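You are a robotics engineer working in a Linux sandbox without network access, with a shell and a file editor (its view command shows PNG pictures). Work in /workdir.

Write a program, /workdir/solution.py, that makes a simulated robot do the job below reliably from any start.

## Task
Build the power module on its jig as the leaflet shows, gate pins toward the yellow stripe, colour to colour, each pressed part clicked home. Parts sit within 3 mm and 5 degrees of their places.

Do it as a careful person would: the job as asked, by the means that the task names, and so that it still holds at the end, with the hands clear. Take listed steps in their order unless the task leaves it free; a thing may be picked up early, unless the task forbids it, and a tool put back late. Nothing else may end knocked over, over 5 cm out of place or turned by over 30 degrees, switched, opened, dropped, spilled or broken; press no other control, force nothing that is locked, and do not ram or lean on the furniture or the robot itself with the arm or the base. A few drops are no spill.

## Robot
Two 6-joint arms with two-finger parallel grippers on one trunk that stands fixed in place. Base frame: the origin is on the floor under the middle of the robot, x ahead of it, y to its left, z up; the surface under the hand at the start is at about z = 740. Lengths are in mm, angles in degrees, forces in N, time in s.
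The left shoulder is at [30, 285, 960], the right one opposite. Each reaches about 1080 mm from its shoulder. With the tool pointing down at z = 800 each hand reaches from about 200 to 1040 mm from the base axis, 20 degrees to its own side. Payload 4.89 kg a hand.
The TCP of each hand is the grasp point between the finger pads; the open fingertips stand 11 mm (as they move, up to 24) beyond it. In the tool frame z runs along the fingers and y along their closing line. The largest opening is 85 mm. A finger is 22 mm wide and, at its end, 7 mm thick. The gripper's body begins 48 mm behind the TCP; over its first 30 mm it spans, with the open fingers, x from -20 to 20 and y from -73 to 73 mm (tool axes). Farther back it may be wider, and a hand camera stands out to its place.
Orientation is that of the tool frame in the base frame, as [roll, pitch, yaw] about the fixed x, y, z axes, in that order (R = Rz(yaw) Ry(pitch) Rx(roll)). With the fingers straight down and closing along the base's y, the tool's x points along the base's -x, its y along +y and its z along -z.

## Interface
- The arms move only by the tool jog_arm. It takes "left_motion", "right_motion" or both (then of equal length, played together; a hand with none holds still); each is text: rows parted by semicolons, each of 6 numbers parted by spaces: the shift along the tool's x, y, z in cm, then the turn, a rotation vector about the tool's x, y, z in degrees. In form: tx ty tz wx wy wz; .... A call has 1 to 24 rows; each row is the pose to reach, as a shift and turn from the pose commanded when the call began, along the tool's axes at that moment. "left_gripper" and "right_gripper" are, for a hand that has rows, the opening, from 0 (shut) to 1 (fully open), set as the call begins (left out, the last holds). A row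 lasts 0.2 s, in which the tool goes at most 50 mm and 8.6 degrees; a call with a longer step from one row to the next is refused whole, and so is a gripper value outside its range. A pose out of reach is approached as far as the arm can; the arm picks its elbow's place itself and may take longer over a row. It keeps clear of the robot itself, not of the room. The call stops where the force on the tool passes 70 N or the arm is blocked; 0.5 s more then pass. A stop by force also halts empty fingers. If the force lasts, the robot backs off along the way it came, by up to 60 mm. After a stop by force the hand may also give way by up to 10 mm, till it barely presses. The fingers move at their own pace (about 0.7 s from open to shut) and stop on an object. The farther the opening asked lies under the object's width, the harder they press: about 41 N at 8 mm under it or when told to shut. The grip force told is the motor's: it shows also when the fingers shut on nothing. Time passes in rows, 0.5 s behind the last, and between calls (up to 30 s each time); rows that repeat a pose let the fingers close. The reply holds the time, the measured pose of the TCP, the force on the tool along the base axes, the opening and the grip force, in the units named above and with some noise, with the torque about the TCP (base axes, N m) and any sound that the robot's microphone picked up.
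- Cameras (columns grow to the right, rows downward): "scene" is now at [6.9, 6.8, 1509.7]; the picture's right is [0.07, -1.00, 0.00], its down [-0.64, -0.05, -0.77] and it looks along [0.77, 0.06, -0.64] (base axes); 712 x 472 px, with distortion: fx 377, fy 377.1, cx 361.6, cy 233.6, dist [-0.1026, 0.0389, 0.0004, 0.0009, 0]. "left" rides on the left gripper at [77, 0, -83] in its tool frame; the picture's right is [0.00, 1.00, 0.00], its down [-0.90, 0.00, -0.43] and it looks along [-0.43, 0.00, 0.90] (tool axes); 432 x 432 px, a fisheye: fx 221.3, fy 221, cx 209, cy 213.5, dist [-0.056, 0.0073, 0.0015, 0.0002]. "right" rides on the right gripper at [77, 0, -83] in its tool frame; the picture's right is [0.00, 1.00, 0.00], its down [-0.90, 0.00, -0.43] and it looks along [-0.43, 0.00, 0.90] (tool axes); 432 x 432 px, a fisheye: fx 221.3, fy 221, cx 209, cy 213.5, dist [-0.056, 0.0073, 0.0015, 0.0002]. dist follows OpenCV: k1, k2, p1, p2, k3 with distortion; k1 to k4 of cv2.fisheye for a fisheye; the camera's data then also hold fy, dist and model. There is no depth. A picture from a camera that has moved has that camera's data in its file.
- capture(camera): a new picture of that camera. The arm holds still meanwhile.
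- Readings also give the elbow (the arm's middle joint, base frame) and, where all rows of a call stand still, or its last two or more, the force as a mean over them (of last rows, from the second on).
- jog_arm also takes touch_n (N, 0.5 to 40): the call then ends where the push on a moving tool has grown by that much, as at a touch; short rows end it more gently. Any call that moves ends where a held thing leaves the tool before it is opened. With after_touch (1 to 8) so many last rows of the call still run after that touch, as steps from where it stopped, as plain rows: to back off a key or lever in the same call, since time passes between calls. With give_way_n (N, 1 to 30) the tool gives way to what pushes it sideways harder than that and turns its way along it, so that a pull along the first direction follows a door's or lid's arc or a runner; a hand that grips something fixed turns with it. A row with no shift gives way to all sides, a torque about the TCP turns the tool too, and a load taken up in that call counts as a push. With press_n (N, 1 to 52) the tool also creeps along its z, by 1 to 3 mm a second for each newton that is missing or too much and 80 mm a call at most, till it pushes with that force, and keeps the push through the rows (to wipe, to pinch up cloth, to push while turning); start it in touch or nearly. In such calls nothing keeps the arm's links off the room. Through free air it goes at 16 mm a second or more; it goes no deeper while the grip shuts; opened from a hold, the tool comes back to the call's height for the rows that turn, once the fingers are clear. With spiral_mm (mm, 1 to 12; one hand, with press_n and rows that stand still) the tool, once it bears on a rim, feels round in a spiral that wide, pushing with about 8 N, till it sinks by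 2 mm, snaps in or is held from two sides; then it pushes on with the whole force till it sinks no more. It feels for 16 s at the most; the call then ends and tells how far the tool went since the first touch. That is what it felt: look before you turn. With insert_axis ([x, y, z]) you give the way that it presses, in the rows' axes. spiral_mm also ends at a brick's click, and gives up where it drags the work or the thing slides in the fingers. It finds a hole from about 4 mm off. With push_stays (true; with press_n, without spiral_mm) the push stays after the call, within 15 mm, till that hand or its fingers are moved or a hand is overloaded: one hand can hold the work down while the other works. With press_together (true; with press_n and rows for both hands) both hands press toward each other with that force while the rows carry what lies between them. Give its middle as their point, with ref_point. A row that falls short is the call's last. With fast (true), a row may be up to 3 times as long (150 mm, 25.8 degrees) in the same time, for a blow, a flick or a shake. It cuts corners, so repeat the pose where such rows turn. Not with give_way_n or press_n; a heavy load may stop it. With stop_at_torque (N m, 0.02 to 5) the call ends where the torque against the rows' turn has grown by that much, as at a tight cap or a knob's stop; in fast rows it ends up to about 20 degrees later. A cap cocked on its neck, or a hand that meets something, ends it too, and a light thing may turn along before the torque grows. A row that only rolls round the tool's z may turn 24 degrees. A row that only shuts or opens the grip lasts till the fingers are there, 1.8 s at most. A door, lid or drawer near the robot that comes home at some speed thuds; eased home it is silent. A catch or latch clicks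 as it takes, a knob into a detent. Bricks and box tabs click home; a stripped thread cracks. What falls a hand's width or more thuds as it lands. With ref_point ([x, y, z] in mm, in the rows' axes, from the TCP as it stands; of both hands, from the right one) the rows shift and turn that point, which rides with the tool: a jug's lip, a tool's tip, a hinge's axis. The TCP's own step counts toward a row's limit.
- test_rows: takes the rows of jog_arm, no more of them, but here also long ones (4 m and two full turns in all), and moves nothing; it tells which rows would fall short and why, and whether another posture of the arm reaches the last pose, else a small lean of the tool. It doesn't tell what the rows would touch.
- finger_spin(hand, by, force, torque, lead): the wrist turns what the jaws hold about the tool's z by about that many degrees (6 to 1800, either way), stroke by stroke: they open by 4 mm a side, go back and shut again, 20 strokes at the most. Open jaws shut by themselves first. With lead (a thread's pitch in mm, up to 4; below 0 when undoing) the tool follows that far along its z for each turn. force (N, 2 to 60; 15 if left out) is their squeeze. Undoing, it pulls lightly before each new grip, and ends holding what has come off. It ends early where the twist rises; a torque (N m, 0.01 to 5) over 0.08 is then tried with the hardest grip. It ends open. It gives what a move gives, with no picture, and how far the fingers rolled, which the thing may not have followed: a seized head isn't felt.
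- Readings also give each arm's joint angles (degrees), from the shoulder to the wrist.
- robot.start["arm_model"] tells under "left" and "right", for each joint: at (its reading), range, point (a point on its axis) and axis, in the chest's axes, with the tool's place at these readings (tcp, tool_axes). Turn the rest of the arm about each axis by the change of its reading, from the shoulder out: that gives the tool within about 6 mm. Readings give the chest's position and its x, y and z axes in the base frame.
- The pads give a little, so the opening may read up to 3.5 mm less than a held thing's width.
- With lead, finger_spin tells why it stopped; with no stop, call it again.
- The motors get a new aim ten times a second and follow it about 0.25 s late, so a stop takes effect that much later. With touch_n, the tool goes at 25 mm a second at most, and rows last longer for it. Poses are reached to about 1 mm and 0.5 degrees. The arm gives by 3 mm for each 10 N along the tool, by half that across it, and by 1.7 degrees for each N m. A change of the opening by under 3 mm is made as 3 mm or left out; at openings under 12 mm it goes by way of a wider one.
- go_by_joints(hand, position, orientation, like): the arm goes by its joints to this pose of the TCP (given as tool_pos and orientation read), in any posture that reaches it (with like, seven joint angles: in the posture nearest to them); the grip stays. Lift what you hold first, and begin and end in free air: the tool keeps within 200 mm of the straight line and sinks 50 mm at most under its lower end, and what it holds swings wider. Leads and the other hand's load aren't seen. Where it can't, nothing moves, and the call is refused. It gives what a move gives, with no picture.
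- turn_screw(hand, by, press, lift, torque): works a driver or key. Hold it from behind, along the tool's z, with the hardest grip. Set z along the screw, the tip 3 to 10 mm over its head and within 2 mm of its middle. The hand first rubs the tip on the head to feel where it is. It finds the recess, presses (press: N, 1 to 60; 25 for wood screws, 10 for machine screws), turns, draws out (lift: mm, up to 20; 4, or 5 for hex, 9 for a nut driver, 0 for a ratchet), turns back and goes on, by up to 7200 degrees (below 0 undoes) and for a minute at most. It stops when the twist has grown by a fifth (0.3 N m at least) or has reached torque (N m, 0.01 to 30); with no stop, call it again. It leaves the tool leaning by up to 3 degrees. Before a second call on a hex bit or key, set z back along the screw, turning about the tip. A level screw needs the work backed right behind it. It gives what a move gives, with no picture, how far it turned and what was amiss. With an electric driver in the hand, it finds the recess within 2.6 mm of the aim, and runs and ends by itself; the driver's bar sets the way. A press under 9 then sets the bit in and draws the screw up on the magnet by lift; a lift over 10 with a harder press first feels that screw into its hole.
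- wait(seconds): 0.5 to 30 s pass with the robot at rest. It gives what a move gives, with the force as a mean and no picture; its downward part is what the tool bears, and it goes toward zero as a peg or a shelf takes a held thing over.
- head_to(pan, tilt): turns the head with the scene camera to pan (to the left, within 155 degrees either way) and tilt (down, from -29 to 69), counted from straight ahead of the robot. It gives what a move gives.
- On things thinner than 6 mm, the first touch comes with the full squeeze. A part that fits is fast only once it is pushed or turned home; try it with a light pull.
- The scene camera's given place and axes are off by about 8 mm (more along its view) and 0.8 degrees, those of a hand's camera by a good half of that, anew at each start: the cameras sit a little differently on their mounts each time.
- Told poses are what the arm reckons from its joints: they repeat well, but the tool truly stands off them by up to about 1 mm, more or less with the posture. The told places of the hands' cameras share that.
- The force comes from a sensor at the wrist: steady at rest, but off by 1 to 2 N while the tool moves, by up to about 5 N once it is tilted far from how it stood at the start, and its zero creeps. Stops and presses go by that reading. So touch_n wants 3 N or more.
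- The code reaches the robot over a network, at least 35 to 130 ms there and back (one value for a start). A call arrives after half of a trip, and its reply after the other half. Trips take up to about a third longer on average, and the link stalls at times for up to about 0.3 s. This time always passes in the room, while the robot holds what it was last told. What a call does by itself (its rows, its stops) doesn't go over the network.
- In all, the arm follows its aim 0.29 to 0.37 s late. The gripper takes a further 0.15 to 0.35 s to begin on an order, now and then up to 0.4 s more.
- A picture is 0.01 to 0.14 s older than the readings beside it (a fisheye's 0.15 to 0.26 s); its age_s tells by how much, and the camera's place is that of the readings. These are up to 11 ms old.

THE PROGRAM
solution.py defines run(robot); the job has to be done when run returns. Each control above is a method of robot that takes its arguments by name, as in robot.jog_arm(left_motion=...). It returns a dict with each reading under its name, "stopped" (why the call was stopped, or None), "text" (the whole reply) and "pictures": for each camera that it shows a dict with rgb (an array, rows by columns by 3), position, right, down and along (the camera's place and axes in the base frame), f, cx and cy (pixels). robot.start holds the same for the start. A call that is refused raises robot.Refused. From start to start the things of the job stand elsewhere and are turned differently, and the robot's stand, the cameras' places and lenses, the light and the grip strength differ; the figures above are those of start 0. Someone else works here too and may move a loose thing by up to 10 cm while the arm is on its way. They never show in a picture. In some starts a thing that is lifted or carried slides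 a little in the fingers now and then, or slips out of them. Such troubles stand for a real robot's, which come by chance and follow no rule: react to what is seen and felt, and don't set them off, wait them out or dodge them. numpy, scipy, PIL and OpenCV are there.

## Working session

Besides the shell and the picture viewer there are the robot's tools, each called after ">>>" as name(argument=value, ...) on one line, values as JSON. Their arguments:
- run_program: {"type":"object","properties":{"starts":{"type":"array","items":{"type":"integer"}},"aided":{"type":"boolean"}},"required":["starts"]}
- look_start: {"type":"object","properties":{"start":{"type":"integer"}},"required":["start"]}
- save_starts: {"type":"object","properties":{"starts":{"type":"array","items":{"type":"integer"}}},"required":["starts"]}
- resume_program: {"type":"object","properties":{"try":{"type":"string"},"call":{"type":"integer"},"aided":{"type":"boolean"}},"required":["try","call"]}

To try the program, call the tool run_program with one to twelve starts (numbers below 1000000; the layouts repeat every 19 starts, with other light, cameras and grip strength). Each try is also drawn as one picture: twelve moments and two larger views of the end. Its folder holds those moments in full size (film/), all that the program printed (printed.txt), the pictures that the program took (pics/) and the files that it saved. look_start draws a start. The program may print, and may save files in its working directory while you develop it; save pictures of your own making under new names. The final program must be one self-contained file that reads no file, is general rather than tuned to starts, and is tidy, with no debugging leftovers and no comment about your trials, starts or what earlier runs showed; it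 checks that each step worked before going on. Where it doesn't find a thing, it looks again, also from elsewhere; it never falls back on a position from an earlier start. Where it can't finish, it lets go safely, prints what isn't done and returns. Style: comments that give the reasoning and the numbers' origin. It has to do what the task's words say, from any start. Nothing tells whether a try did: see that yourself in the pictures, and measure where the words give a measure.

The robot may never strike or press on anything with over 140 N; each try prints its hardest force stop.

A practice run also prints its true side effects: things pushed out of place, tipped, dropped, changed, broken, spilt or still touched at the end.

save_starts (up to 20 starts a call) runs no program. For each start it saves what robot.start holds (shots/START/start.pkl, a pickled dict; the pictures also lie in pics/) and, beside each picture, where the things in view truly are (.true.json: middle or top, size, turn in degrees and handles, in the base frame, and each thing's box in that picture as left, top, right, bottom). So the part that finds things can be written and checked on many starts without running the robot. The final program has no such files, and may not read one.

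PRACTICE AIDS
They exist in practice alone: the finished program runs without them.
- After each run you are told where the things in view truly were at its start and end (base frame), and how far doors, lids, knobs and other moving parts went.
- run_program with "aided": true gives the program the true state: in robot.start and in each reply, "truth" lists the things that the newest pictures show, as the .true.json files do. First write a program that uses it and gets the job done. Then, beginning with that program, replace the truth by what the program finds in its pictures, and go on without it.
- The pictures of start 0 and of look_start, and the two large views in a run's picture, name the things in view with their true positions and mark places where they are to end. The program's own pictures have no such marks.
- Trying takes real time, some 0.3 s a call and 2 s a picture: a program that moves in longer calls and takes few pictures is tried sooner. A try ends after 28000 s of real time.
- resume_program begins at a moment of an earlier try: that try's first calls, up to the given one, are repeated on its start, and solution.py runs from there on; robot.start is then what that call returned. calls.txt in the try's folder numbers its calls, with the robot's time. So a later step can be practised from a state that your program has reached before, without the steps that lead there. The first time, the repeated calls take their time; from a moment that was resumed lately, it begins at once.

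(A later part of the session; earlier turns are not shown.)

```bash
cd /workdir && cat runs/026_start44*/printed.txt | head -40; ls runs/026_start44*; cat dev/d.sh; grep -v -e rival -e stray runs/026_start44*/dbg.txt | cut -c1-220 | head -120
```

```text
the baseplate slipped out of the fingers
the baseplate slipped out of the fingers
no way was found to take the baseplate
no way was found to take the baseplate
no way was found to take the baseplate
no way was found to take the baseplate
no way was found to take the baseplate
no way was found to take the baseplate
no way was found to take the baseplate
no way was found to take the baseplate
no way was found to take the baseplate
no way was found to take the baseplate
no way was found to take the baseplate
no way was found to take the baseplate
no way was found to take the baseplate
no way was found to take the baseplate
Stopped: the baseplate could not be fitted. Not fitted: baseplate, frame, bushing, bushing, bushing, bushing, substrate, substrate, substrate, red terminal, blue terminal, header, header, header, lid, orange cover, green cover, yellow cover, shorting bar
calls.txt
dbg.txt
film
film.png
log.pkl
pics
printed.txt
snap0.pkl
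snapL103.pkl
snapL109.pkl
snapL115.pkl
snapL121.pkl
snapL127.pkl
snapL133.pkl
snapL139.pkl
snapL145.pkl
snapL151.pkl
snapL157.pkl
snapL163.pkl
snapL169.pkl
snapL175.pkl
snapL91.pkl
snapL97.pkl
solution.py
#!/bin/bash
# compact dbg: d.sh run from to [extra grep -v args]
r=$1; a=$2; b=$3; shift 3
awk -v a=$a -v b=$b '{n=substr($1,2)+0; if(n>=a && n<=b) print}' /workdir/runs/$r/dbg.txt | grep -v -e '  rival' "$@" | cut -d' ' -f1,3- | sed 's/  */ /g; s/\[ /[/g; s/ \]/]/g; s/-\?0\. /0 /g; s/-\?0\.\]/0]/g; s/^\[//' | cut -c1-150
[38 61s] cal right [-2.04  0.1  12.82] [ 0.09 -0.09 -0.32] [819.48  99.93 740.  ] slips [0.17 0.15 0.13]
[55 100s] cal left [-1.65 -1.9   5.27] [ 0.15 -0.45  0.06] [819.53  99.73 740.  ] slips [0.26 0.21 0.15]
[55 100s]   found frame 1.28 [799.42 389.05 749.  ]
[55 100s]   found baseplate 1.46 [900.82 366.73 754.5 ]
[55 100s]   found shorting bar 1.49 [ 939.56 -260.12  746.  ]
[55 100s]   found lid 1.2 [908.36 -63.92 755.  ]
[55 100s]   dropped lid 1.08 [909.78 -64.71 755.  ]
[55 100s]   dropped lid 1.08 [909.78 -64.71 755.  ]
[55 100s]   dropped lid 0.94 [908.08 -72.41 755.  ]
[55 100s]   dropped lid 0.93 [909.07 -64.37 755.  ]
[55 100s]   found substrate 1.31 [772.86 552.97 758.5 ]
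[55 100s]   found substrate 1.29 [929.15 126.43 758.5 ]
[55 100s]   found substrate 1.3 [650.85 352.56 758.5 ]
[55 100s]   found orange cover 1.36 [843.14 -87.95 745.5 ]
[55 100s]   found green cover 1.74 [ 731.16 -156.02  745.5 ]
[55 100s]   found yellow cover 1.62 [ 699.47 -320.81  745.5 ]
[55 100s]   found red terminal 1.38 [ 788.47 -114.02  759.  ]
[55 100s]   found blue terminal 1.28 [778.45 -58.95 759.  ]
[55 100s]   found bushing 1.37 [737.65 298.62 746.9 ]
[55 100s]   found bushing 1.3 [743.    39.56 746.9 ]
[55 100s]   found bushing 1.4 [ 680.24 -177.7   746.9 ]
[55 100s]   found bushing 1.37 [677.92  -5.94 746.9 ]
[55 100s]   found header 1.34 [ 693.59 -101.03  743.5 ]
[55 100s]   found header 1.34 [726.34 189.06 743.5 ]
[55 100s]   found header 1.12 [ 738.25 -252.7   743.5 ]
[55 100s]   dropped orange cover 1.1 [ 789.15 -112.26  751.  ]
[55 100s]   dropped orange cover 1.1 [ 789.1  -112.24  751.  ]
[55 100s]   dropped yellow cover 0.9 [735.35 299.35 751.  ]
[55 100s] missing []
[55 100s] ===== 0 baseplate
[55 100s] plan baseplate stops 0 left w 52.0 lean 0.0 0.0 to [819.53  99.73 758.  ] merit 2.31 2
[58 138s]   found baseplate 1.69 [899.94 367.17 754.5 ]
[58 138s] plan baseplate stops 0 left w 52.0 lean 0.0 0.0 to [819.53  99.73 758.  ] merit 2.31 2
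[60 140s] hover fit True [1.45] 1.9 [900.18 367.34 754.5 ]
[62 145s] at grasp [-0.31 -0.21  0.09] [-0.1 -0.1 -0. ]
[65 150s] PRINT the baseplate slipped out of the fingers
[68 154s]   found baseplate 1.21 [879.6  307.98 754.5 ]
[68 154s] plan baseplate stops 0 left w 52.0 lean 0.0 0.0 to [819.53  99.73 758.  ] merit 2.31 2
[70 156s]   found baseplate 1.34 [879.49 308.96 754.5 ]
[70 156s] plan baseplate stops 0 left w 52.0 lean 0.0 0.0 to [819.53  99.73 758.  ] merit 2.3 2
[72 158s] hover fit True [0.87 0.95] 1.07 [879.87 308.28 754.5 ]
[74 162s] at grasp [-0.31 -0.23 -0.31] [-0.1  -0.1  -0.05]
[79 171s] in hand 0.57 [0.33 0.2  6.08] [-0.02  4.95 -0.08]
[79 171s] module 0.76 [0.08 0.45 0.  ] 0.12
[81 175s]    feel [ 0.1   0.13 20.13] F [-1.   0.9 -1.8] o 52.1
[82 177s] PRINT the baseplate slipped out of the fingers
[91 186s] survey 1 3 [820.02 100.13 780.64] 110
[91 186s] located baseplate [0.91 0.91 0.9  0.9  0.9  0.9 ] [828.26 104.49 775.01] [-0.    0.64  0.76]
[91 186s]    -> 0.91 True [828.26 104.49 775.01] -89.9
[97 203s] survey 1 3 [828.26 104.49 775.01] 30
[97 203s] located baseplate [0.81 0.81 0.8  0.8  0.8  0.8 ] [828.34 104.35 775.21] [-0.    0.63  0.77]
[97 203s]    -> 0.81 True [828.34 104.35 775.21] -89.85
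[97 203s] PRINT no way was found to take the baseplate
[103 221s] survey 1 3 [828.34 104.35 775.21] 45
[103 221s] located baseplate [0.84 0.84 0.84 0.84 0.84 0.84] [828.32 104.68 775.09] [0.   0.63 0.77]
[103 221s]    -> 0.84 True [828.32 104.68 775.09] -89.85
[103 221s] PRINT no way was found to take the baseplate
[109 238s] survey 1 3 [828.32 104.68 775.09] 45
[109 238s] located baseplate [0.83 0.83 0.83 0.83 0.82 0.82] [828.34 104.36 775.13] [-0.    0.63  0.77]
[109 238s]    -> 0.83 True [828.34 104.36 775.13] -89.82
[109 238s] PRINT no way was found to take the baseplate
[115 255s] survey 1 3 [828.34 104.36 775.13] 45
[115 255s] located baseplate [0.79 0.79 0.79 0.79 0.79 0.79] [828.45 104.45 775.18] [0.   0.63 0.77]
[115 255s]    -> 0.79 True [828.45 104.45 775.18] -89.84
[115 255s] PRINT no way was found to take the baseplate
[121 272s] survey 1 3 [828.45 104.45 775.18] 45
[121 272s] located baseplate [0.79 0.79 0.79 0.79 0.79 0.79] [828.29 104.28 775.1 ] [0.   0.63 0.78]
[121 272s]    -> 0.79 True [828.29 104.28 775.1 ] -89.82
[121 272s] PRINT no way was found to take the baseplate
[127 289s] survey 1 3 [828.29 104.28 775.1 ] 45
[127 289s] located baseplate [0.8 0.8 0.8 0.8 0.8 0.8] [828.31 104.21 775.27] [-0.    0.63  0.77]
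[127 289s]    -> 0.8 True [828.31 104.21 775.27] -89.83
[127 289s] PRINT no way was found to take the baseplate
[133 306s] survey 1 3 [828.31 104.21 775.27] 45
[133 306s] located baseplate [0.81 0.81 0.8  0.8  0.6  0.6 ] [828.38 104.54 774.91] [0.   0.63 0.77]
[133 306s]    -> 0.81 True [828.38 104.54 774.91] -89.87
[133 306s] PRINT no way was found to take the baseplate
[139 323s] survey 1 3 [828.38 104.54 774.91] 45
[139 323s] located baseplate [0.82 0.82 0.81 0.81 0.81 0.81] [828.38 104.43 775.11] [0.   0.63 0.77]
[139 323s]    -> 0.82 True [828.38 104.43 775.11] -89.83
[139 323s] PRINT no way was found to take the baseplate
[145 340s] survey 1 3 [828.38 104.43 775.11] 45
[145 340s] located baseplate [0.81 0.81 0.81 0.81 0.81 0.81] [828.3  104.51 775.02] [0.   0.63 0.77]
[145 340s]    -> 0.81 True [828.3  104.51 775.02] -89.81
[145 340s] PRINT no way was found to take the baseplate
[151 357s] survey 1 3 [828.3  104.51 775.02] 45
[151 357s] located baseplate [0.81 0.81 0.8  0.8  0.62 0.62] [828.36 104.55 775.09] [0.   0.63 0.77]
[151 357s]    -> 0.81 True [828.36 104.55 775.09] -89.88
[151 357s] PRINT no way was found to take the baseplate
[157 374s] survey 1 3 [828.36 104.55 775.09] 45
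[157 374s] located baseplate [0.79 0.79 0.79 0.79 0.78 0.78] [828.42 104.61 775.11] [-0.    0.63  0.77]
[157 374s]    -> 0.79 True [828.42 104.61 775.11] -89.78
[157 374s] PRINT no way was found to take the baseplate
[163 391s] survey 1 3 [828.42 104.61 775.11] 45
[163 391s] located baseplate [0.82 0.82 0.82 0.82 0.82 0.82] [828.32 104.56 774.82] [0.   0.63 0.77]
[163 391s]    -> 0.82 True [828.32 104.56 774.82] -89.88
[163 391s] PRINT no way was found to take the baseplate
[169 408s] survey 1 3 [828.32 104.56 774.82] 45
[169 408s] located baseplate [0.79 0.79 0.79 0.79 0.79 0.79] [828.38 104.29 775.26] [-0.    0.63  0.78]
[169 408s]    -> 0.79 True [828.38 104.29 775.26] -89.79
[169 408s] PRINT no way was found to take the baseplate
[175 425s] survey 1 3 [828.38 104.29 775.26] 45
[175 425s] located baseplate [0.8  0.8  0.79 0.79 0.79 0.79] [828.23 104.45 775.  ] [-0.    0.63  0.78]
[175 425s]    -> 0.8 True [828.23 104.45 775.  ] -89.85
[175 425s] PRINT no way was found to take the baseplate
[175 425s] PRINT Stopped: the baseplate could not be fitted. Not fitted: baseplate, frame, bushing, bushing, bushing, bushing, substrate, substrate, substrate, red terminal, blue terminal, header, header, header, lid, or
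[176 439s] cpu 192.24
```

```bash
cd /workdir && cat dev/drop.py dev/m2.py dev/recorder.py dev/snap.py dev/mkresume.py; cat /tmp/lg.py /tmp/sv.py /tmp/g1.py /tmp/pl.py
```

```text
_follow, _ST = Hand.follow, {}
def _fo(hand, poses, opening=None):
    if hand.load and _B:
        b, n = _B
        if 'rng' not in _ST: _ST['rng'] = np.random.default_rng(int(abs(b.scene.module[0].T[0, 3]) * 1e6) % 100000)
        rng = _ST['rng']
        if n not in _ST: _ST[n] = rng.choice(['none', 'over', 'low', 'any'], p=PROB(n))
        mids = apply(inverse(b.scene.module[0].T), np.array([apply(T @ hand.load.T, hand.load.shape.middle) for T in poses]))
        over = np.flatnonzero((np.abs(mids[:, 0]) < 125) & (np.abs(mids[:, 1]) < 62)); k = None
        if _ST[n] == 'over' and len(over) and len(poses) > 2: k = max(0, rng.choice(over) - 2)
        elif _ST[n] in ('low', 'over') and len(over) and len(poses) == 1: k = 0
        elif _ST[n] == 'any' and rng.random() < 0.5: k = rng.integers(len(poses))
        if k is not None:
            mode, _ST[n] = _ST[n], 'none'
            if k: _follow(hand, poses[:k], opening)
            load, hand.load = hand.load, None
            hand.jog((list(poses[k:k + 3]) + [poses[-1]] * 3)[:3] if k + 3 > len(poses) else poses[k:k + 3], min(85, hand.opening + 9))
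            hand.load, hand.holds = load, False
            dbg('INJECT', mode, mids[min(k + 2, len(mids) - 1)])
            raise Setback('dropped %s on purpose' % load.shape.name)
    _follow(hand, poses, opening)
Hand.follow = _fo
PROB = lambda n: (0.6, 0.15, 0.05, 0.2) if n < 2 else (0, 0.5, 0.1, 0.4) if n == 18 else (0.3, 0.4, 0.1, 0.2) if n > 13 else (0.7, 0.18, 0.04, 0.08)
def extra(r): return [l for l in r['text'].split('\n') if not l.startswith(('time','left_','right_','chest','head pan','left joints','right joints'))]
def snapshot(b, n):
    sc = b.scene; ref = lambda x: (KINDS.index(x.shape) if x.shape in KINDS else -1, x.T) if isinstance(x.shape, Kind) else (tuple(x.shape.high), x.T)
    _pk.dump(dict(n=n, call=len(_REC.log) - 1, hands=[(h.mounts, h.mount_error) for h in b.hands], outline=sc.outline,
        **{k: [ref(x) for x in getattr(sc, k)] for k in ('module', 'loose', 'props', 'strays')}, easel=ref(sc.easel)), open('snap%s.pkl' % n, 'wb'))
_fit_part, _locate = Builder.fit_part, Scene.locate
_B = []
def _fp(b, seat):
    n = SEATS.index(seat); _B[:] = [b, n]
    if n == 0: dbg('missing', [k.name for k in KINDS if b.scene.missing(k)])
    snapshot(b, n); dbg('=====', n, seat.kind.name); _fit_part(b, seat)
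def _lo(sc, kind, views, middle, reach, *a):
    n = len(_REC.log) - 1; snapshot(_B[0], 'L%d' % n); dbg('survey', KINDS.index(kind), len(views), middle, reach)
    return _locate(sc, kind, views, middle, reach, *a)
Builder.fit_part, Scene.locate = _fp, _lo
import pickle as _pk, traceback as _tb, time as _time
class _Rec:
    def __init__(s, robot):
        s._r, s.start, s.Refused, s.log, s.t = robot, robot.start, robot.Refused, [], 0.0
        s.log.append(('start', {}, s._strip(robot.start)))
    def _strip(s, r):
        r = dict(r); r['pictures'] = {k: {a: b for a, b in p.items() if a != 'rgb'} for k, p in r.get('pictures', {}).items()}
        return r
    def __getattr__(s, name):
        def call(**kw):
            try: r = getattr(s._r, name)(**kw)
            except s._r.Refused as e:
                s.log.append((name, kw, {'refused': str(e)})); raise
            s.log.append((name, kw, s._strip(r))); s.t = r.get('time', s.t)
            if r.get('heard'): dbg('heard', r['heard'])
            return r
        return call
_inner = run
_REC = None
def dbg(*a):
    _DBG.append('[%d %.0fs] ' % (len(_REC.log) - 1, _REC.t) + ' '.join(str(np.round(x, 2)) if isinstance(x, (np.ndarray, float)) else str(x) for x in a))
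_DBG = []
_print = print
def print(*a):
    dbg('PRINT', *a); _print(*a)
def run(robot):
    global _REC
    np.set_printoptions(precision=2, suppress=True, linewidth=200)
    _REC = _Rec(robot); t0 = _time.process_time()
    try: _inner(_REC)
    except Exception: print('CRASH', _tb.format_exc()[-900:])
    finally:
        dbg('cpu', _time.process_time() - t0)
        _pk.dump(_REC.log, open('log.pkl', 'wb')); open('dbg.txt', 'w').write('\n'.join(_DBG) + '\n')
exec(open('/workdir/dev/lib.py').read()); exec(open('/workdir/dev/replay.py').read())
def load_snap(run,n):
    F=Fake(run); b=Builder(F); d=pickle.load(open(F.d+'/snap%s.pkl'%n,'rb'))
    def body(r):
        if isinstance(r[0],tuple): return plain_block(r[1],2*r[0][0],2*r[0][1],r[0][2])
        return Body(JIG if r[0]<0 else KINDS[r[0]],r[1])
    for k in ('module','loose','strays'): setattr(b.scene,k,[body(r) for r in d[k]])
    b.scene.stands={(BASEPLATE if r[0][0]>80 else LID):body(r) for r in d['props'][::-1]}
    b.scene.easel=body(d['easel']); b.scene.outline=d['outline']
    for h,(m,e) in zip(b.hands,d['hands']): h.mounts=m; h.mount_error=e; mean=np.mean(m,0); h.mount=pose(Rotation.from_matrix(mean[:3,:3]).as_matrix(),mean[:3,3])
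    return F,b
def view_at(F,b,i):
    while F.log[i][0]!='capture': i-=1
    side=F.log[i][1]['camera']; j=i
    while side+'_opening' not in F.log[j][2]: j-=1
    return b.scene.balanced(b.hands[side=='right'].view(F.reply(i)['pictures'][side],F.log[j][2][side+'_opening']))
"""mkresume.py RUN CALL SNAP [seats]: builds solution.py that goes on after CALL with the scene of SNAP."""
import sys,pickle,base64,os,re
run,call,snap=sys.argv[1],int(sys.argv[2]),sys.argv[3]; more=int(sys.argv[4]) if len(sys.argv)>4 else 1
d='/workdir/runs/'+run; log=pickle.load(open(d+'/log.pkl','rb')); s=pickle.load(open(d+'/snap%s.pkl'%snap,'rb'))
last={side:[l[2] for l in log[:call+1] if side+'_tool_pos' in l[2]][-1] for side in('left','right')}
side='left' if 'left_motion' in log[call][1] else 'right'
blob=base64.b64encode(pickle.dumps((log[0][2],last,s,side if snap[0]=='L' else None,more))).decode()
open('/tmp/resume_main.py','w').write('''
def run(robot):
    import base64
    start,last,d,side,more=_pk.loads(base64.b64decode("%s"))
    robot.start=start; robot.log[0]=('start',{},start); b=Builder(robot)
    def body(r):
        if isinstance(r[0],tuple): return plain_block(r[1],2*r[0][0],2*r[0][1],r[0][2])
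        return Body(JIG if r[0]<0 else KINDS[r[0]],r[1])
    for k in ('module','loose','strays'): setattr(b.scene,k,[body(r) for r in d[k]])
    b.scene.stands={(BASEPLATE if r[0][0]>80 else LID):body(r) for r in d['props'][::-1]}
    b.scene.easel=body(d['easel']); b.scene.outline=d['outline']
    for h,(m,e) in zip(b.hands,d['hands']):
        h.mounts=m; h.mount_error=e; mean=np.mean(m,0); h.mount=pose(Rotation.from_matrix(mean[:3,:3]).as_matrix(),mean[:3,3])
        h.read(last[h.side]); h.aim=h.T
        if h.side==side: b.scene.hints.append(h.T[:3,3].copy())
    try:
        for seat in SEATS[len(d['module'])-1:][:more]: b.fit_part(seat)
        print('ok')
    except DeadEnd as e: print('dead end',e)
'''%blob)
os.system('cd /workdir; dev/build.sh dev/m2.py /tmp/resume_main.py')
import pickle,sys,numpy as np
L=pickle.load(open('/workdir/runs/%s/log.pkl'%sys.argv[1],'rb'))
side=sys.argv[4] if len(sys.argv)>4 else 'left'
for i in range(int(sys.argv[2]),int(sys.argv[3])+1):
    n,kw,r=L[i]
    k={a:(b if not a.endswith('motion') else '%d rows, last %s'%(b.count(';')+1,' '.join('%.2f'%float(v) for v in b.split(';')[-1].split()))) for a,b in kw.items()}
    ex=[l for l in r.get('text','').split('\n') if not l.startswith(('time','left_','right_','chest','head pan','left joints','right joints'))]
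    print(i,n[:3],k,r.get('time'),r.get(side+'_tool_pos'),r.get(side+'_orientation'),'F',r.get(side+'_force'),r.get(side+'_opening'),r.get(side+'_finger_force'),[e[:150] for e in ex])
exec(open('/workdir/dev/snap.py').read())
def surveys(run):
    for l in open('/workdir/runs/%s/dbg.txt'%run):
        m=re.match(r'\[(\d+) \d+s\] survey (\d+) (\d+) \[(.*)\] (\d+)',l)
        if m: yield int(m[1]),KINDS[int(m[2])],int(m[3]),np.array(m[4].split(),float),int(m[5])
def survey_views(run,call,n):
    F,b=load_snap(run,'L%d'%call); caps=[i for i,l in enumerate(F.log[:call+1]) if l[0]=='capture'][-n:]
    return F,b,[view_at(F,b,i) for i in caps]
if __name__=='__main__':
  for run in sys.argv[1:]:
    run,_,only=run.partition(':')
    for call,kind,n,mid,reach in surveys(run):
        if only and str(call) not in only.split(','): continue
        F,b,views=survey_views(run,call,n); t=time.time(); out=[]
        globals()['dbg']=lambda *a: out.append(a)
        p=b.scene.locate(kind,views,mid,reach)
        print(run[4:],call,out[0][2][:4],p and (descr(p),p.askew),'%.0fs'%(time.time()-t),flush=True)
exec(open('/tmp/sv.py').read().split("if __name__")[0])
def show(run,k,p,half=110,size=330):
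    call,kind,n,mid,reach=list(surveys(run))[k]; F,b,views=survey_views(run,call,n); sc=b.scene; ims=[];g=[]
    for v in views:
        fl=Flat(v,p,half,1.0+kind.large,[sc.easel]).expect(sc.props+sc.module+sc.loose)
        ims.append(cv2.resize(u8(fl.image),(size,size),interpolation=cv2.INTER_CUBIC)); g.append(cv2.resize(u8(np.repeat((fl.gain(kind.colour)[...,None]+1)*1.2,3,2)),(size,size)))
    save(grid(ims+g,3)); return b,views,kind
exec(open('/workdir/dev/snap.py').read())
def chain(b,part,seat):
    VERB[0]=True
    for i in range(5):
        t=time.time()
        try: part,move=b.plan([part],seat)
        except Setback as e: print('  FAIL',e,time.time()-t); return
        print('   -> %.1fs'%(time.time()-t),move.target[2,:3].round(2), 'tool',(part.T@move.grasp)[:3,3].round(0), (part.T@move.grasp)[:3,2].round(2))
        if move.final: return
        part.T=move.target; part.askew=False
if __name__=='__main__':
    F,b=load_snap('017_start9',13); chain(b,b.scene.loose[-1],SEATS[13])
    F,b=load_snap('017_start15',5); p=[x for x in b.scene.loose if x.shape is BUSHING][0]; p.T=BUSHING.resting(UPSIDE_DOWN,705,135,0); chain(b,p,SEATS[5])
    for rest in (ON_FRONT,UPSIDE_DOWN):
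        F,b=load_snap('017_start6',18); p=b.scene.loose[0]; p.T=BAR.resting(rest,720,78,-66); chain(b,p,SEATS[18])
    for r in ('017_start12','017_start17'):
        F,b=load_snap(r,14); p=[x for x in b.scene.loose if x.shape is LID][0]; chain(b,p,SEATS[14])
```

```bash
cd /workdir && python3 /tmp/lg.py 026_start44 60 84 | cut -c1-330; ls runs/026_start44/pics | head -60 | tr '\n' ' '
```

```text
60 cap {'camera': 'left'} None None None F None None None ['taken']
61 jog {'touch_n': 3.5, 'left_motion': '7 rows, last 0.02 0.02 2.88 0.03 0.03 0.02'} 142.8 [900.1, 367.3, 781.0] [179.9, 0.1, 73.5] F [-0.1, -0.1, -0.1] 61.1 0.1 []
62 jog {'touch_n': 3.5, 'left_motion': '6 rows, last 0.00 0.00 1.20 0.03 0.03 0.00'} 144.7 [899.9, 367.1, 769.0] [179.9, 0.1, 73.5] F [0.2, -0.1, 0.0] 61.1 0.0 []
63 jog {'left_motion': '1 rows, last 0.00 0.00 0.00 0.00 0.00 0.00', 'left_gripper': 0.0} 146.8 [900.0, 367.2, 769.1] [179.9, 0.0, 73.5] F [0.0, 0.3, -0.1] 52.1 35.8 []
64 jog {'left_motion': '1 rows, last -0.01 -0.00 -4.09 -0.04 0.02 -0.00'} 147.9 [899.9, 367.1, 809.6] [-180.0, 0.0, 73.5] F [0.0, -0.4, -4.8] 52.1 35.8 []
65 jog {'left_motion': '24 rows, last -25.76 -0.11 -0.01 -0.00 -0.09 178.47'} 150.4 [873.6, 279.2, 810.1] [179.8, 0.2, 138.1] F [0.1, -0.2, -0.4] 0.0 26.7 ['stopped in row 9 (left hand): the held thing left the tool; the commanded pose is now the measured one']
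66 jog {'left_motion': '1 rows, last -0.01 0.01 -1.99 0.00 -0.00 0.00'} 151.3 [873.7, 279.3, 829.6] [179.9, 0.3, 138.1] F [0.2, 0.0, -0.1] 0.0 26.8 []
67 jog {'left_motion': '7 rows, last -4.43 0.53 -9.35 0.23 0.18 33.10', 'left_gripper': 0.23529411764705882} 153.5 [909.6, 253.9, 923.5] [-179.7, 0.2, 105.0] F [0.3, -0.1, -0.3] 20.1 0.1 []
68 cap {'camera': 'left'} None None None F None None None ['taken']
69 jog {'left_motion': '4 rows, last -1.65 -1.28 7.00 -0.10 0.07 -0.00', 'left_gripper': np.float64(0.7176470588235294)} 155.6 [901.2, 234.5, 853.8] [179.7, -0.2, 105.0] F [0.1, -0.1, 0.0] 61.1 0.1 []
70 cap {'camera': 'left'} None None None F None None None ['taken']
71 jog {'left_motion': '5 rows, last 7.76 -0.19 4.37 0.11 -0.06 -12.48', 'left_gripper': np.float64(0.7176470588235294)} 157.8 [879.6, 309.1, 809.9] [-180.0, 0.1, 117.5] F [0.2, 0.0, -0.1] 61.1 0.1 []
72 cap {'camera': 'left'} None None None F None None None ['taken']
73 jog {'touch_n': 3.5, 'left_motion': '7 rows, last -0.08 -0.00 2.89 0.00 0.03 0.04'} 160.2 [879.9, 307.9, 780.6] [-180.0, 0.1, 117.5] F [-0.2, 0.0, 0.0] 61.1 0.1 []
74 jog {'touch_n': 3.5, 'left_motion': '6 rows, last 0.01 0.00 1.18 0.00 0.03 0.02'} 162.2 [879.8, 307.9, 769.4] [179.9, 0.1, 117.5] F [0.2, -0.1, 0.0] 61.1 0.0 []
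75 jog {'left_motion': '1 rows, last 0.00 0.00 0.00 0.00 0.00 0.00', 'left_gripper': 0.0} 164.1 [879.9, 307.9, 769.5] [179.8, 0.1, 117.5] F [-0.2, -0.3, 0.5] 52.5 35.7 []
76 jog {'left_motion': '1 rows, last -0.02 0.00 -4.07 -0.11 -0.04 -0.02'} 165.2 [880.3, 308.3, 809.6] [179.9, 0.1, 117.5] F [-0.2, 0.1, -5.0] 52.5 35.6 []
77 jog {'left_motion': '21 rows, last -15.65 -14.97 -0.03 -0.21 0.22 -152.65'} 170.1 [819.9, 100.6, 810.6] [-179.9, 0.2, -90.2] F [0.4, 0.1, -2.8] 52.1 35.9 []
78 jog {'left_motion': '2 rows, last 0.02 0.01 0.37 -0.03 0.03 -0.12'} 171.2 [819.6, 100.3, 806.9] [179.8, 0.7, -89.9] F [-0.2, -0.1, -3.1] 52.1 36.1 []
79 cap {'camera': 'left'} None None None F None None None ['taken']
80 jog {'left_motion': '1 rows, last 0.13 -0.02 -0.49 0.08 -4.75 -0.06'} 172.3 [819.4, 99.0, 811.0] [-179.9, 4.7, -89.8] F [-0.4, 0.3, -4.9] 52.1 35.1 []
81 jog {'touch_n': 3.5, 'left_motion': '24 rows, last 0.31 -0.01 3.47 -0.03 -0.12 0.00'} 174.8 [819.9, 98.9, 801.7] [-179.9, 4.6, -89.8] F [-1.0, 0.9, -1.8] 52.1 35.6 ["stopped in row 10 (left hand): the force on the tool changed by as much as was asked; the commanded pose now lies on the row's line, as far along as t"]
82 jog {'press_n': 9, 'spiral_mm': 3, 'left_motion': '3 rows, last 0.00 0.00 0.00 0.00 0.00 0.00'} 176.6 [818.6, 98.3, 808.2] [-179.1, 4.7, -89.8] F [-6.7, 0.3, 10.4] 22.1 12.2 ['the left tool went since the first touch: [-1.3, -0.7, 6.5]', 'stopped in row 3 (left hand): the held thing left the tool; the commanded pose is now th
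83 jog {'left_motion': '1 rows, last -0.18 -0.03 -2.17 0.00 0.00 0.00'} 177.5 [820.2, 98.8, 825.6] [-179.3, 4.8, -89.8] F [-0.4, 0.6, -0.6] 0.0 20.6 []
84 jog {'left_motion': '5 rows, last -8.60 0.08 -9.12 -0.69 4.80 0.17', 'left_gripper': 0.23529411764705882} 179.2 [818.1, 177.1, 924.1] [179.9, -0.1, -89.9] F [0.4, -0.1, -0.6] 20.1 0.1 []
000_left.json 000_left.png 000_right.json 000_right.png 000_scene.json 000_scene.png 004_left.json 004_left.png 006_left.json 006_left.png 008_left.json 008_left.png 011_left.json 011_left.png 013_left.json 013_left.png 015_left.json 015_left.png 019_right.json 019_right.png 022_right.json 022_right.png 024_right.json 024_right.png 027_right.json 027_right.png 030_right.json 030_right.png 032_right.json 032_right.png 035_right.json 035_right.png 037_right.json 037_right.png 040_right.json 040_right.png 042_right.json 042_right.png 045_right.json 045_right.png 047_right.json 047_right.png 052_left.json 052_left.png 054_left.json 054_left.png 057_left.json 057_left.png 059_left.json 059_left.png 062_left.json 062_left.png 064_left.json 064_left.png 067_left.json 067_left.png 069_left.json 069_left.png 073_left.json 073_left.png 
```

```bash
cd /workdir && cat src/c_vision.py
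```

```text
# ---------------------------------------------------------------------------------------------- seeing

PIXEL_GRID = np.stack(np.meshgrid(np.linspace(0.04, 0.96, 30), np.linspace(0.04, 0.96, 30)), -1).reshape(-1, 2)
SHADED_BENCH = 0.8              # beside a part, the bench shows between 0.6 and 1 of its brightness
MISFIT = 4.0                    # a colour that is two tolerances off counts as simply different


def told_pose(picture):
    u, _, vt = np.linalg.svd(np.array([picture['right'], picture['down'], picture['along']], float).T)
    return pose(u @ vt, picture['position'])


def trace(origin, rays, bodies):
    """Cast rays into the models: the distance to the first hit and the colour there (nan: not known)."""
    depth = np.full(len(rays), np.inf)
    colour = np.full((len(rays), 3), SHADED_BENCH, np.float32)
    for body in bodies:
        start, local = apply(inverse(body.T), origin), rays @ body.T[:3, :3]
        for solid in body.shape.solids:
            to_middle = (solid.low + solid.high) / 2 - start
            size = np.sum((solid.high - solid.low) ** 2) / 4
            near = np.flatnonzero((local @ to_middle) ** 2 >= to_middle @ to_middle - size)
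            if not len(near):
                continue
            slope = local[near] @ solid.normals.T
            with np.errstate(divide='ignore', invalid='ignore'):
                reach = (solid.offsets - solid.normals @ start) / slope
            entering = np.where(slope < 0, reach, -np.inf)
            enter, leave = entering.max(1), np.where(slope >= 0, reach, np.inf).min(1)
            hit = (enter < leave) & (enter > 0) & (enter < depth[near])
            depth[near[hit]] = enter[hit]
            if solid.colour is None:
                colour[near[hit]] = np.nan
            else:           # the light comes from above: an upright face is half as bright, or less if it shines
                up = np.clip(solid.normals @ body.T[2, :3], 0, 1)[entering[hit].argmax(1), None]
                shade = 0.38 + 0.66 * up ** 3 if solid.colour == 'brass' else 0.5 + 0.5 * up
                colour[near[hit]] = COLOURS[solid.colour] * shade
    return depth, colour


class View:
    """One picture with the pose of its camera, and the hand in front of it."""

    def __init__(self, picture, T, tool=None, opening=0.0):
        self.T, self.tool, self.opening = T, tool, opening
        self.image = picture['rgb'].astype(np.float32)
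        self.size = np.array(self.image.shape[1::-1])
        self.focal = np.array([picture['f'], picture['fy']])
        self.centre = np.array([picture['cx'], picture['cy']])
        self.lens, self.fisheye = np.array(picture['dist'], float), picture['model'] == 'fisheye'

    @property
    def eye(self):
        return self.T[:3, 3]

    @property
    def grain(self):
        """The millimetres that a pixel covers on the bench right below, at a focal length of some 230 pixels."""
        return (self.eye[2] - BENCH_Z) / 230

    @property
    def hand(self):
        return [] if self.tool is None else [Body(s, self.tool) for s in hand_shapes(round(self.opening * 5) / 5)]

    def project(self, points, T=None):
        T = self.T if T is None else T
        q, k = (points - T[:3, 3]) @ T[:3, :3], self.lens
        if self.fisheye:
            radius = np.maximum(np.hypot(q[..., 0], q[..., 1]), 1e-9)
            angle = np.arctan2(radius, q[..., 2])
            scale = angle * np.polyval([k[3], k[2], k[1], k[0], 1], angle ** 2) / radius
            return q[..., :2] * scale[..., None] * self.focal + self.centre
        a, b = q[..., 0] / q[..., 2], q[..., 1] / q[..., 2]
        r2 = a * a + b * b
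        scale = np.polyval([k[4], k[1], k[0], 1], r2)
        return np.stack([a * scale + 2 * k[2] * a * b + k[3] * (r2 + 2 * a * a),
                         b * scale + 2 * k[3] * a * b + k[2] * (r2 + 2 * b * b)], -1) * self.focal + self.centre

    def rays(self, pixels):
        matrix = np.array([[self.focal[0], 0, self.centre[0]], [0, self.focal[1], self.centre[1]], [0, 0, 1]])
        undistort = cv2.fisheye.undistortPoints if self.fisheye else cv2.undistortPoints
        flat = undistort(np.ascontiguousarray(pixels, float).reshape(-1, 1, 2), matrix, self.lens).reshape(-1, 2)
        return unit(np.c_[flat, np.ones(len(flat))]) @ self.T[:3, :3].T

    def shows(self, pixels, margin=3):
        """Whether pixels lie in the picture; a fisheye is black beyond 220 pixels from its middle."""
        inside = np.all((pixels > margin) & (pixels < self.size - 1 - margin), -1)
        return inside & (np.linalg.norm(pixels - self.centre, axis=-1) < 220 - margin) if self.fisheye else inside

    def sample(self, pixels):
        pixels = pixels.astype(np.float32)
        return cv2.remap(self.image, pixels[..., 0], pixels[..., 1], cv2.INTER_CUBIC)

    def balance(self, bodies, area):
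        """Scale the colours so that the bench, as seen inside `area` beside the known things, is (1, 1, 1)."""
        pixels = PIXEL_GRID * self.size
        pixels = pixels[self.shows(pixels)]
        rays = self.rays(pixels)
        points = self.eye + rays * ((BENCH_Z - self.eye[2]) / np.minimum(rays[:, 2:], -1e-6))
        bare = np.isinf(trace(self.eye, rays, self.hand + bodies)[0])
        inside = bare & np.all((points[:, :2] > area[0]) & (points[:, :2] < area[1]), 1)
        colours = self.sample(pixels[None, inside if inside.sum() > 10 else bare])[0]
        self.image /= np.maximum(np.median(colours, 0), 1)
        return self


# Fine fit: the picture is compared with the ray-traced model on short lines across the model's edges.

STEP = 0.5                      # pixels between the samples of such a line
LINE = np.arange(-6, 6.1, STEP)
BLUR = cv2.getGaussianKernel(9, 0.9 / STEP).T       # the cameras blur by about 0.9 pixels


def slopes(profiles):
    smooth = cv2.filter2D(profiles, -1, BLUR, borderType=cv2.BORDER_REPLICATE)
    return np.gradient(smooth, axis=1)


def peak(scores):
    """Index of each row's maximum, refined by a parabola and counted from the row's middle."""
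    rows, best = np.arange(len(scores)), np.clip(scores.argmax(1), 1, scores.shape[1] - 2)
    left, middle, right = scores[rows, best - 1], scores[rows, best], scores[rows, best + 1]
    fraction = np.clip((left - right) / np.minimum(2 * (left - 2 * middle + right), -1e-9), -1, 1)
    return best, best + fraction - scores.shape[1] // 2


class Edges:
    """Where a picture shows the edges of a body, searched within `reach` pixels of where they should be."""

    def __init__(self, view, body, others, reach):
        shape, R = body.shape, body.T[:3, :3]
        self.view = view
        to_eye = unit(apply(inverse(body.T), view.eye) - shape.points)
        front_1, front_2 = np.sum(shape.normals_1 * to_eye, 1) > 0, np.sum(shape.normals_2 * to_eye, 1) > 0
        points = apply(body.T, shape.points)
        pixels = view.project(points)
        chosen = np.flatnonzero(np.where(shape.outline, front_1 != front_2, front_1 | front_2)
                                & view.shows(pixels, reach + 4))
        bodies = [body] + [b for b in view.hand if b.shape is not shape] + [b for b in others if b is not body]
        if len(chosen):
            sight = points[chosen] - view.eye
            chosen = chosen[trace(view.eye, unit(sight), bodies)[0] > np.linalg.norm(sight, axis=1) - 0.5]
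        self.points, self.pixels, self.across = shape.points[chosen], pixels[chosen], np.zeros((len(chosen), 2))
        self.weights, self.expected = np.zeros(len(chosen)), 0
        if len(chosen):
            along = unit(view.project(points[chosen] + 0.1 * shape.tangents[chosen] @ R.T) - self.pixels)
            self.across = along[:, ::-1] * (-1, 1)
            self.search(along, bodies, reach)

    def search(self, along, bodies, reach):
        view, count = self.view, len(self.pixels)
        lines = self.pixels[:, None] + (LINE[:, None] + np.array([-STEP, STEP])[:, None, None, None] / 4) \
            * self.across[:, None]
        model = trace(view.eye, view.rays(lines), bodies)[1].reshape(2, count, len(LINE), 3).mean(0)
        known = ~np.isnan(model[:, 6:-6]).any((1, 2))
        model = slopes(cv2.filter2D(np.nan_to_num(model, nan=0.3), -1, BLUR, borderType=cv2.BORDER_REPLICATE))
        window = np.exp(-LINE ** 2 / 8)[:, None]            # heeds the two pixels on either side of the edge
        template = model * window
        strength = np.sqrt(np.sum(template * model, (1, 2)))
        extra = int(reach / STEP) + 1
        wide = np.arange(-len(LINE) // 2 + 1 - extra, len(LINE) // 2 + 1 + extra) * STEP
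        lines = self.pixels[:, None] + wide[:, None] * self.across[:, None]
        seen = slopes(sum(view.sample(lines + side * along[:, None]) for side in (-0.8, 0, 0.8)) / 3)

        def correlate(profiles):
            windows = np.lib.stride_tricks.sliding_window_view(profiles, len(LINE), axis=1)
            return windows, np.einsum('nkcl,nlc->nk', windows, template)

        windows, scores = correlate(seen)
        best, offset = peak(scores)
        # The window pulls the peak toward a neighbouring edge; the model matched with itself tells by how much.
        own = peak(correlate(np.pad(model, ((0, 0), (3, 3), (0, 0))))[1])[1]
        rows = np.arange(count)
        energy = np.sqrt(np.sum(windows[rows, best] ** 2 * window.T, (1, 2)))
        likeness = scores[rows, best] / np.maximum(energy * strength, 1e-9)
        useful = known & (strength > 0.06) & (np.abs(own) < 1)
        found = useful & (likeness > 0.6) & (energy > 0.25 * strength) & (np.abs(offset) < extra - 0.5)
        self.pixels = self.pixels + ((offset - own) * STEP)[:, None] * self.across
        self.weights = found * np.clip(np.minimum(energy, strength) / 0.25, 0, 1) * likeness ** 2
        self.expected = int(useful.sum())

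    def errors(self, T, camera=None):
        return np.sum((self.view.project(apply(T, self.points), camera) - self.pixels) * self.across, 1)

    def residuals(self, T, camera=None):
        return (self.errors(T, camera) * self.weights)[self.weights > 0]


def solve(residuals, count, reach):
    """Robust least squares from zero; errors beyond a sixth of the search's reach count less and less."""
    return least_squares(residuals, np.zeros(count), loss='cauchy', f_scale=reach / 6, max_nfev=25, xtol=1e-3).x


# How far a fit may stray, as (x, y, z, about x, about y, about z); zero holds that freedom fast.
FLAT = (5, 5, 0, 0, 0, 10)
HELD_FAST = (0, 0, 0, 0, 0, 0)
LEVEL = (2, 2, 2, 0, 0, 2)
FREE = (5, 5, 5, 10, 10, 10)


def fit(body, views, others, spread, axes=np.eye(3), reaches=(4, 2.5, 1.5), riders=()):
    """The pose that lays the edges of a body, and of the `riders` fixed to it, on those in the views.

    Also returns the share of the edges that agree.
    """
    spread, group = np.array(spread, float), [body, *riders]
    free, change = spread > 0, np.zeros(6)
    others = [b for b in others if b not in group]

    def motion(step):
        total = change.copy()
        total[free] += step
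        return nudged(np.eye(4), np.r_[axes @ total[:3], axes @ total[3:]], body.middle)

    for reach in reaches:
        moved = [Body(b.shape, motion(0) @ b.T) for b in group]
        edge_sets = [(Edges(view, now, moved + others, reach), b.T) for view in views for b, now in zip(group, moved)]

        def residuals(step):
            M = motion(step)        # straying by the whole spread weighs like one edge point 0.3 pixels off
            return np.concatenate([edges.residuals(M @ T) for edges, T in edge_sets]
                                  + [0.3 * (change[free] + step) / spread[free]])

        if free.any():
            change[free] += solve(residuals, free.sum(), reach)
    M = motion(0)
    found = sum(np.sum((edges.weights > 0) & (np.abs(edges.errors(M @ T)) < 1)) for edges, T in edge_sets)
    return M @ body.T, found / max(8, sum(edges.expected for edges, _ in edge_sets))


def shading(body, view):
    """Evidence from the faint marks that face the camera: from -1 for each that is absent to 1 for each that shows."""
    evidence = 0.0
    for normal, dark, light, contrast in body.shape.shades:
        dark, light = apply(body.T, np.array(dark, float)), apply(body.T, np.array(light, float))
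        facing = (body.T[:3, :3] @ normal) @ unit(view.eye - dark.mean(0))
        if facing > 0.4:
            dark, light = (view.sample(view.project(points)[None]).mean() for points in (dark, light))
            evidence += facing * np.clip((1 - dark / light) / contrast - 1, -1, 1)
    return evidence


# Coarse search: the picture is laid flat on the bench and matched with the parts' coloured silhouettes.

# Least and most brightness of the dull colours, as multiples of the bench's.  Black parts shine up to 0.7.
SHADES = {'bench': (0.80, 1.25), 'black': (0.1, 0.68), 'well': (0.15, 0.8), 'hole': (0.05, 0.55),
          'cream': (1.25, 2.6), 'silver': (1.33, 2.6), 'nickel': (1.2, 2.6), 'pink': (0.75, 2.1)}


def misfit(image, name):
    """How unlike a colour each pixel is.  Shade and a blur with grey are forgiven, a wrong hue is not."""
    colour, light = COLOURS[name], image.mean(-1)
    darkest, brightest = SHADES.get(name, (0.25 * colour.mean(), 1.35 * colour.mean()))
    tint, tints = colour / colour.mean() - 1, image - light[..., None]
    depth = np.clip(tints @ tint / (tint @ tint + 1e-3), 0.5 * light, 1.4 * light)
    tolerance = 0.03 + 0.05 * light + 0.08 * depth * np.linalg.norm(tint)
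    return np.minimum(np.sum((tints - depth[..., None] * tint) ** 2, -1) / tolerance ** 2
                      + ((light - np.clip(light, darkest, brightest)) / (0.02 + 0.06 * light)) ** 2, MISFIT)


class Flat:
    """Part of a view, projected on the bench.  Columns run along the base's x, rows along its y."""

    def __init__(self, view, middle, reach, step, hiding=()):
        self.view, self.low, self.step = view, np.array(middle[:2], float) - reach, step
        x, y = np.meshgrid(*(low + np.arange(0, 2 * reach, step) for low in self.low))
        self.points = np.stack([x, y, np.full_like(x, BENCH_Z)], -1).astype(float)
        pixels = view.project(self.points)
        self.valid = view.shows(pixels).astype(np.uint8)
        rays = unit(self.points[1::3, 1::3] - view.eye)
        hidden = np.isfinite(trace(view.eye, rays.reshape(-1, 3), view.hand)[0]).reshape(rays.shape[:2])
        self.valid[cv2.dilate(cv2.resize(hidden.astype(np.uint8), x.shape[::-1]), np.ones((5, 5))) > 0] = 0
        for body in hiding:
            self.hide(body)
        self.image = self.evened(view.sample(pixels))
        self.misfit = functools.lru_cache(maxsize=None)(lambda name: misfit(self.image, name))
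        self.unexpected = self.misfit('bench')

    def evened(self, image):
        """The image without the soft shadows and the sheen, which spread over 20 mm and more."""
        light = image.mean(-1)
        grey = (self.valid > 0) & (np.ptp(image, axis=-1) < 0.15 * light) & (light > 0.7) & (light < 1.35)
        small = cv2.resize(np.dstack([image, np.ones_like(light)]) * grey[..., None], None, fx=0.25, fy=0.25,
                           interpolation=cv2.INTER_AREA)
        small = cv2.GaussianBlur(small, (0, 0), 20 / self.step / 4) + 0.005
        return image / cv2.resize(small[..., :3] / small[..., 3:], light.shape[::-1])

    def cells(self, points):
        """Where points in the room fall in this image, as (column, row)."""
        eye = self.view.eye
        scale = (eye[2] - BENCH_Z) / np.maximum(eye[2] - points[..., 2:], 1)
        return (eye[:2] + (points[..., :2] - eye[:2]) * scale - self.low) / self.step

    def paint(self, image, body, value_of, corner=(0, 0)):
        """Fill the outline of each of the body's solids, the highest last."""
        placed = [(apply(body.T, solid.corners), solid) for solid in body.shape.solids]
        for corners, solid in sorted(placed, key=lambda item: item[0][:, 2].max() + item[1].mark):
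            if not solid.mark or body.T[2, 2] > 0.5:
                cells = self.cells(corners) - corner
                middle = cells.mean(0)          # the fill takes in its border: draw it in by 0.4 cells
                cells -= 0.4 * unit(cells - middle)
                cv2.fillConvexPoly(image, cv2.convexHull(np.round(cells * 16).astype(np.int32)), value_of(solid),
                                   shift=4)

    def silhouette(self, body, grown=0.0):
        mask = np.zeros_like(self.valid)
        self.paint(mask, body, lambda solid: 1)
        return cv2.dilate(mask, np.ones((2 * round(grown / self.step) + 1,) * 2)) > 0

    def hide(self, body):
        self.valid[self.silhouette(body, 1.5)] = 0

    def expect(self, bodies):
        """Take these bodies into the background, so that a part on top of them shows by what it changes."""
        names, labels = list(COLOURS), np.zeros_like(self.valid)
        for body in bodies:
            self.paint(labels, body, lambda solid: names.index(solid.colour or 'bench'))
        areas = {names[i]: cv2.dilate(np.uint8(labels == i), np.ones((3, 3))) for i in np.unique(labels)}
        self.unexpected = np.min([np.where(area, self.misfit(name), MISFIT) for name, area in areas.items()], 0)
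        return self

    def shows(self, place):
        column, row = np.round((place - self.low) / self.step).astype(int)
        return self.valid[row, column] > 0

    def gain(self, name):
        """From -1 where the background shows to +1 where this colour does; 0 where neither or nothing is seen."""
        return ((self.unexpected - self.misfit(name)) * self.valid / MISFIT).astype(np.float32)

    def in_sight(self, body):
        """The share of a body's outline that this view shows."""
        whole = cv2.contourArea(cv2.convexHull(self.cells(apply(body.T, body.shape.corners)).astype(np.float32)))
        return np.count_nonzero(self.silhouette(body) * self.valid) / whole

    def likeness(self, body, only=None):
        """How far the body's outline is filled with its colours, or `only` one (1), rather than bare bench (-1)."""
        names = sorted({solid.colour for solid in body.shape.solids})
        labels = np.zeros_like(self.valid)
        self.paint(labels, body, lambda solid: (names.index(solid.colour) + 1) * (only in (None, solid.colour)))
        return sum(self.gain(name)[labels == i + 1].sum() for i, name in enumerate(names)) \
            / max(1, np.count_nonzero(labels * self.valid))

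    def seeds(self, kind):
        """Middles of the patches that have the kind's colour and could be as large as it."""
        sizes, footprint = np.sort(kind.high - kind.low), np.prod((kind.high - kind.low)[:2])
        mask = (self.gain(kind.colour) > 0.3).astype(np.uint8)
        mask = cv2.morphologyEx(mask, cv2.MORPH_CLOSE, np.ones((3, 3)))
        seeds = []
        for width in (7, 1):        # first without the thin shadows that may join a dark part to its neighbours
            cores = cv2.morphologyEx(mask, cv2.MORPH_OPEN, np.ones((math.ceil(width / self.step) | 1,) * 2))
            _, _, stats, middles = cv2.connectedComponentsWithStats(cores)
            seeds += [place for area, place in zip(stats[1:, 4] * self.step ** 2, self.low + middles[1:] * self.step)
                      if 0.2 * footprint < area < 6 * sizes[1] * sizes[2]
                      and all(math.dist(place, seed) > 4 for seed in seeds)]
        return seeds

    def match(self, kind, seed, heights=None, slack=None):
        """The best resting poses of a kind near a seed: a list of (explained mm2, share explained, pose)."""
        names = sorted({solid.colour for solid in kind.solids})
        half = int((1.45 * kind.radius + 6) / self.step) + 2
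        slack = int((0.35 * kind.radius + 3 if slack is None else slack) / self.step) + 1
        middle = np.round((seed - self.low) / self.step).astype(int)
        maps = [cv2.getRectSubPix(np.pad(self.gain(name), 1), (2 * (half + slack) + 1,) * 2, tuple(middle + 1.0))
                for name in names]
        ring_map = -np.maximum(maps[names.index(kind.colour)], 0)       # its colour must not go on around it
        eye, results = self.view.eye, []
        for rest, height in itertools.product(kind.rests, heights or kind.risers):
            shrink = 1 - (apply(kind.resting(rest, 0, 0, 0, height), kind.middle)[2] - BENCH_Z) / (eye[2] - BENCH_Z)
            place = eye[:2] + (self.low + middle * self.step - eye[:2]) * shrink

            def tried(yaw):
                T = kind.resting(rest, *place, yaw, height)
                labels = np.zeros((2 * half + 1,) * 2, np.uint8)
                self.paint(labels, Body(kind, T), lambda solid: names.index(solid.colour) + 1, middle - half)
                ring = (cv2.dilate(labels, np.ones((5, 5))) > 0) & (labels == 0)
                score = sum(cv2.matchTemplate(gain, mask.astype(np.float32), cv2.TM_CCORR) for gain, mask in
                            [(ring_map, ring)] + [(gain, labels == i + 1) for i, gain in enumerate(maps)])
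                _, best, _, cell = cv2.minMaxLoc(score)
                T = shift(*(np.array(cell) - slack) * self.step * shrink, 0) @ T
                return best * self.step ** 2, best / max(1, np.count_nonzero(labels)), T, yaw

            span = 360 if abs(rest[2, 2]) < 0.5 else (kind.turns + (360,))[1]
            coarse = 15 if kind.radius < 40 else 7.5
            best = max(map(tried, np.arange(0, span, coarse)), key=lambda r: r[0])
            yaws = [best[3] + d for d in (0, -coarse / 3, coarse / 3)]
            for turned in range(0, span, 90):       # the sides of a part may differ little
                results.append(max((tried(yaw + turned) for yaw in yaws), key=lambda r: r[0])[:3])
        return sorted(results, key=lambda r: -r[0])


# Search in all six freedoms, for a part that has fallen on something.

@functools.lru_cache(maxsize=None)
def surface(kind, count=50):
    """Points on a part as it shows from its six sides: their places, their normals times their areas, their colours."""
    random, size, rows = np.random.default_rng(0), kind.high - kind.low, []
    for normal in np.vstack([np.eye(3), -np.eye(3)]):
        eye, area = kind.middle + 5000 * normal, size.prod() / abs(size @ normal) / count
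        rays = unit(random.uniform(kind.low, kind.high, (count, 3)) - eye)
        depths = np.array([trace(eye, rays, [Body(Shape([solid], 1e4), np.eye(4))])[0] for solid in kind.solids])
        for ray, depth, solid in zip(rays, depths.min(0), np.take(kind.solids, depths.argmin(0))):
            if np.isfinite(depth):
                weight = area * (4 if solid.colour == kind.telltale else 1)
                rows.append((eye + depth * ray - kind.middle, normal * weight, list(COLOURS).index(solid.colour)))
    return tuple(map(np.array, zip(*rows)))


def tumbled_pose(kind, flats, middle, reach, random):
    """The pose in which a part explains most of what is unexpected in the views: a swarm of guesses closes in on it."""
    points, normals, colours = surface(kind)
    used, colours = np.unique(colours, return_inverse=True)
    names = [list(COLOURS)[index] for index in used]
    gains = [np.array([flat.gain(name) for name in names]) for flat in flats]

    def shown(flat, gain, places, colour):
        cells = np.clip(np.round(flat.cells(places)).astype(int), 0, len(flat.valid) - 1)
        return gain[colour, cells[..., 1], cells[..., 0]]

    def scores(places, turns):
        placed = places[:, None] + points @ turns.transpose(0, 2, 1)
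        score = np.minimum(placed[..., 2].min(1) - BENCH_Z + 2, 0) * 20 * kind.radius       # not through the bench
        for flat, gain in zip(flats, gains):
            facing = np.einsum('nij,ni->nj', turns, unit(flat.view.eye - places)) @ normals.T
            score += np.sum(np.maximum(facing, 0) * shown(flat, gain, placed, colours), 1)
        return score

    # It begins at points that have the part's colour in every view, half of the guesses lying as the part can rest.
    places = random.uniform((*(middle[:2] - reach), BENCH_Z), (*(middle[:2] + reach), BENCH_Z + 75), (300000, 3))
    colour = names.index(kind.telltale or kind.colour)
    places = places[np.argsort(-sum(shown(flat, gain, places, colour) for flat, gain in zip(flats, gains)))[:3000]]
    rests = np.array([(turn(Z, random.uniform(0, 360)) @ kind.rests[i % len(kind.rests)])[:3, :3] for i in range(1500)])
    tumbled = rests if kind.large else Rotation.random(1500, random).as_matrix()
    turns = random.permutation(np.concatenate([rests, tumbled]))
    for scale in 0.78 ** np.arange(14):
        places = places + random.normal(0, 0.3 * scale * kind.radius, places.shape) * (1, 1, 0.3 if kind.large else 1)
        turns = Rotation.from_rotvec(random.normal(0, 0.3 * scale, places.shape)).as_matrix() @ turns
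        score = np.concatenate(list(map(scores, np.split(places, 10), np.split(turns, 10))))    # lots spare memory
        best = np.repeat(np.argsort(-score)[:200], 15)
        places, turns = places[best], turns[best]
    return pose(turns[0], places[0]) @ shift(*-kind.middle)
```

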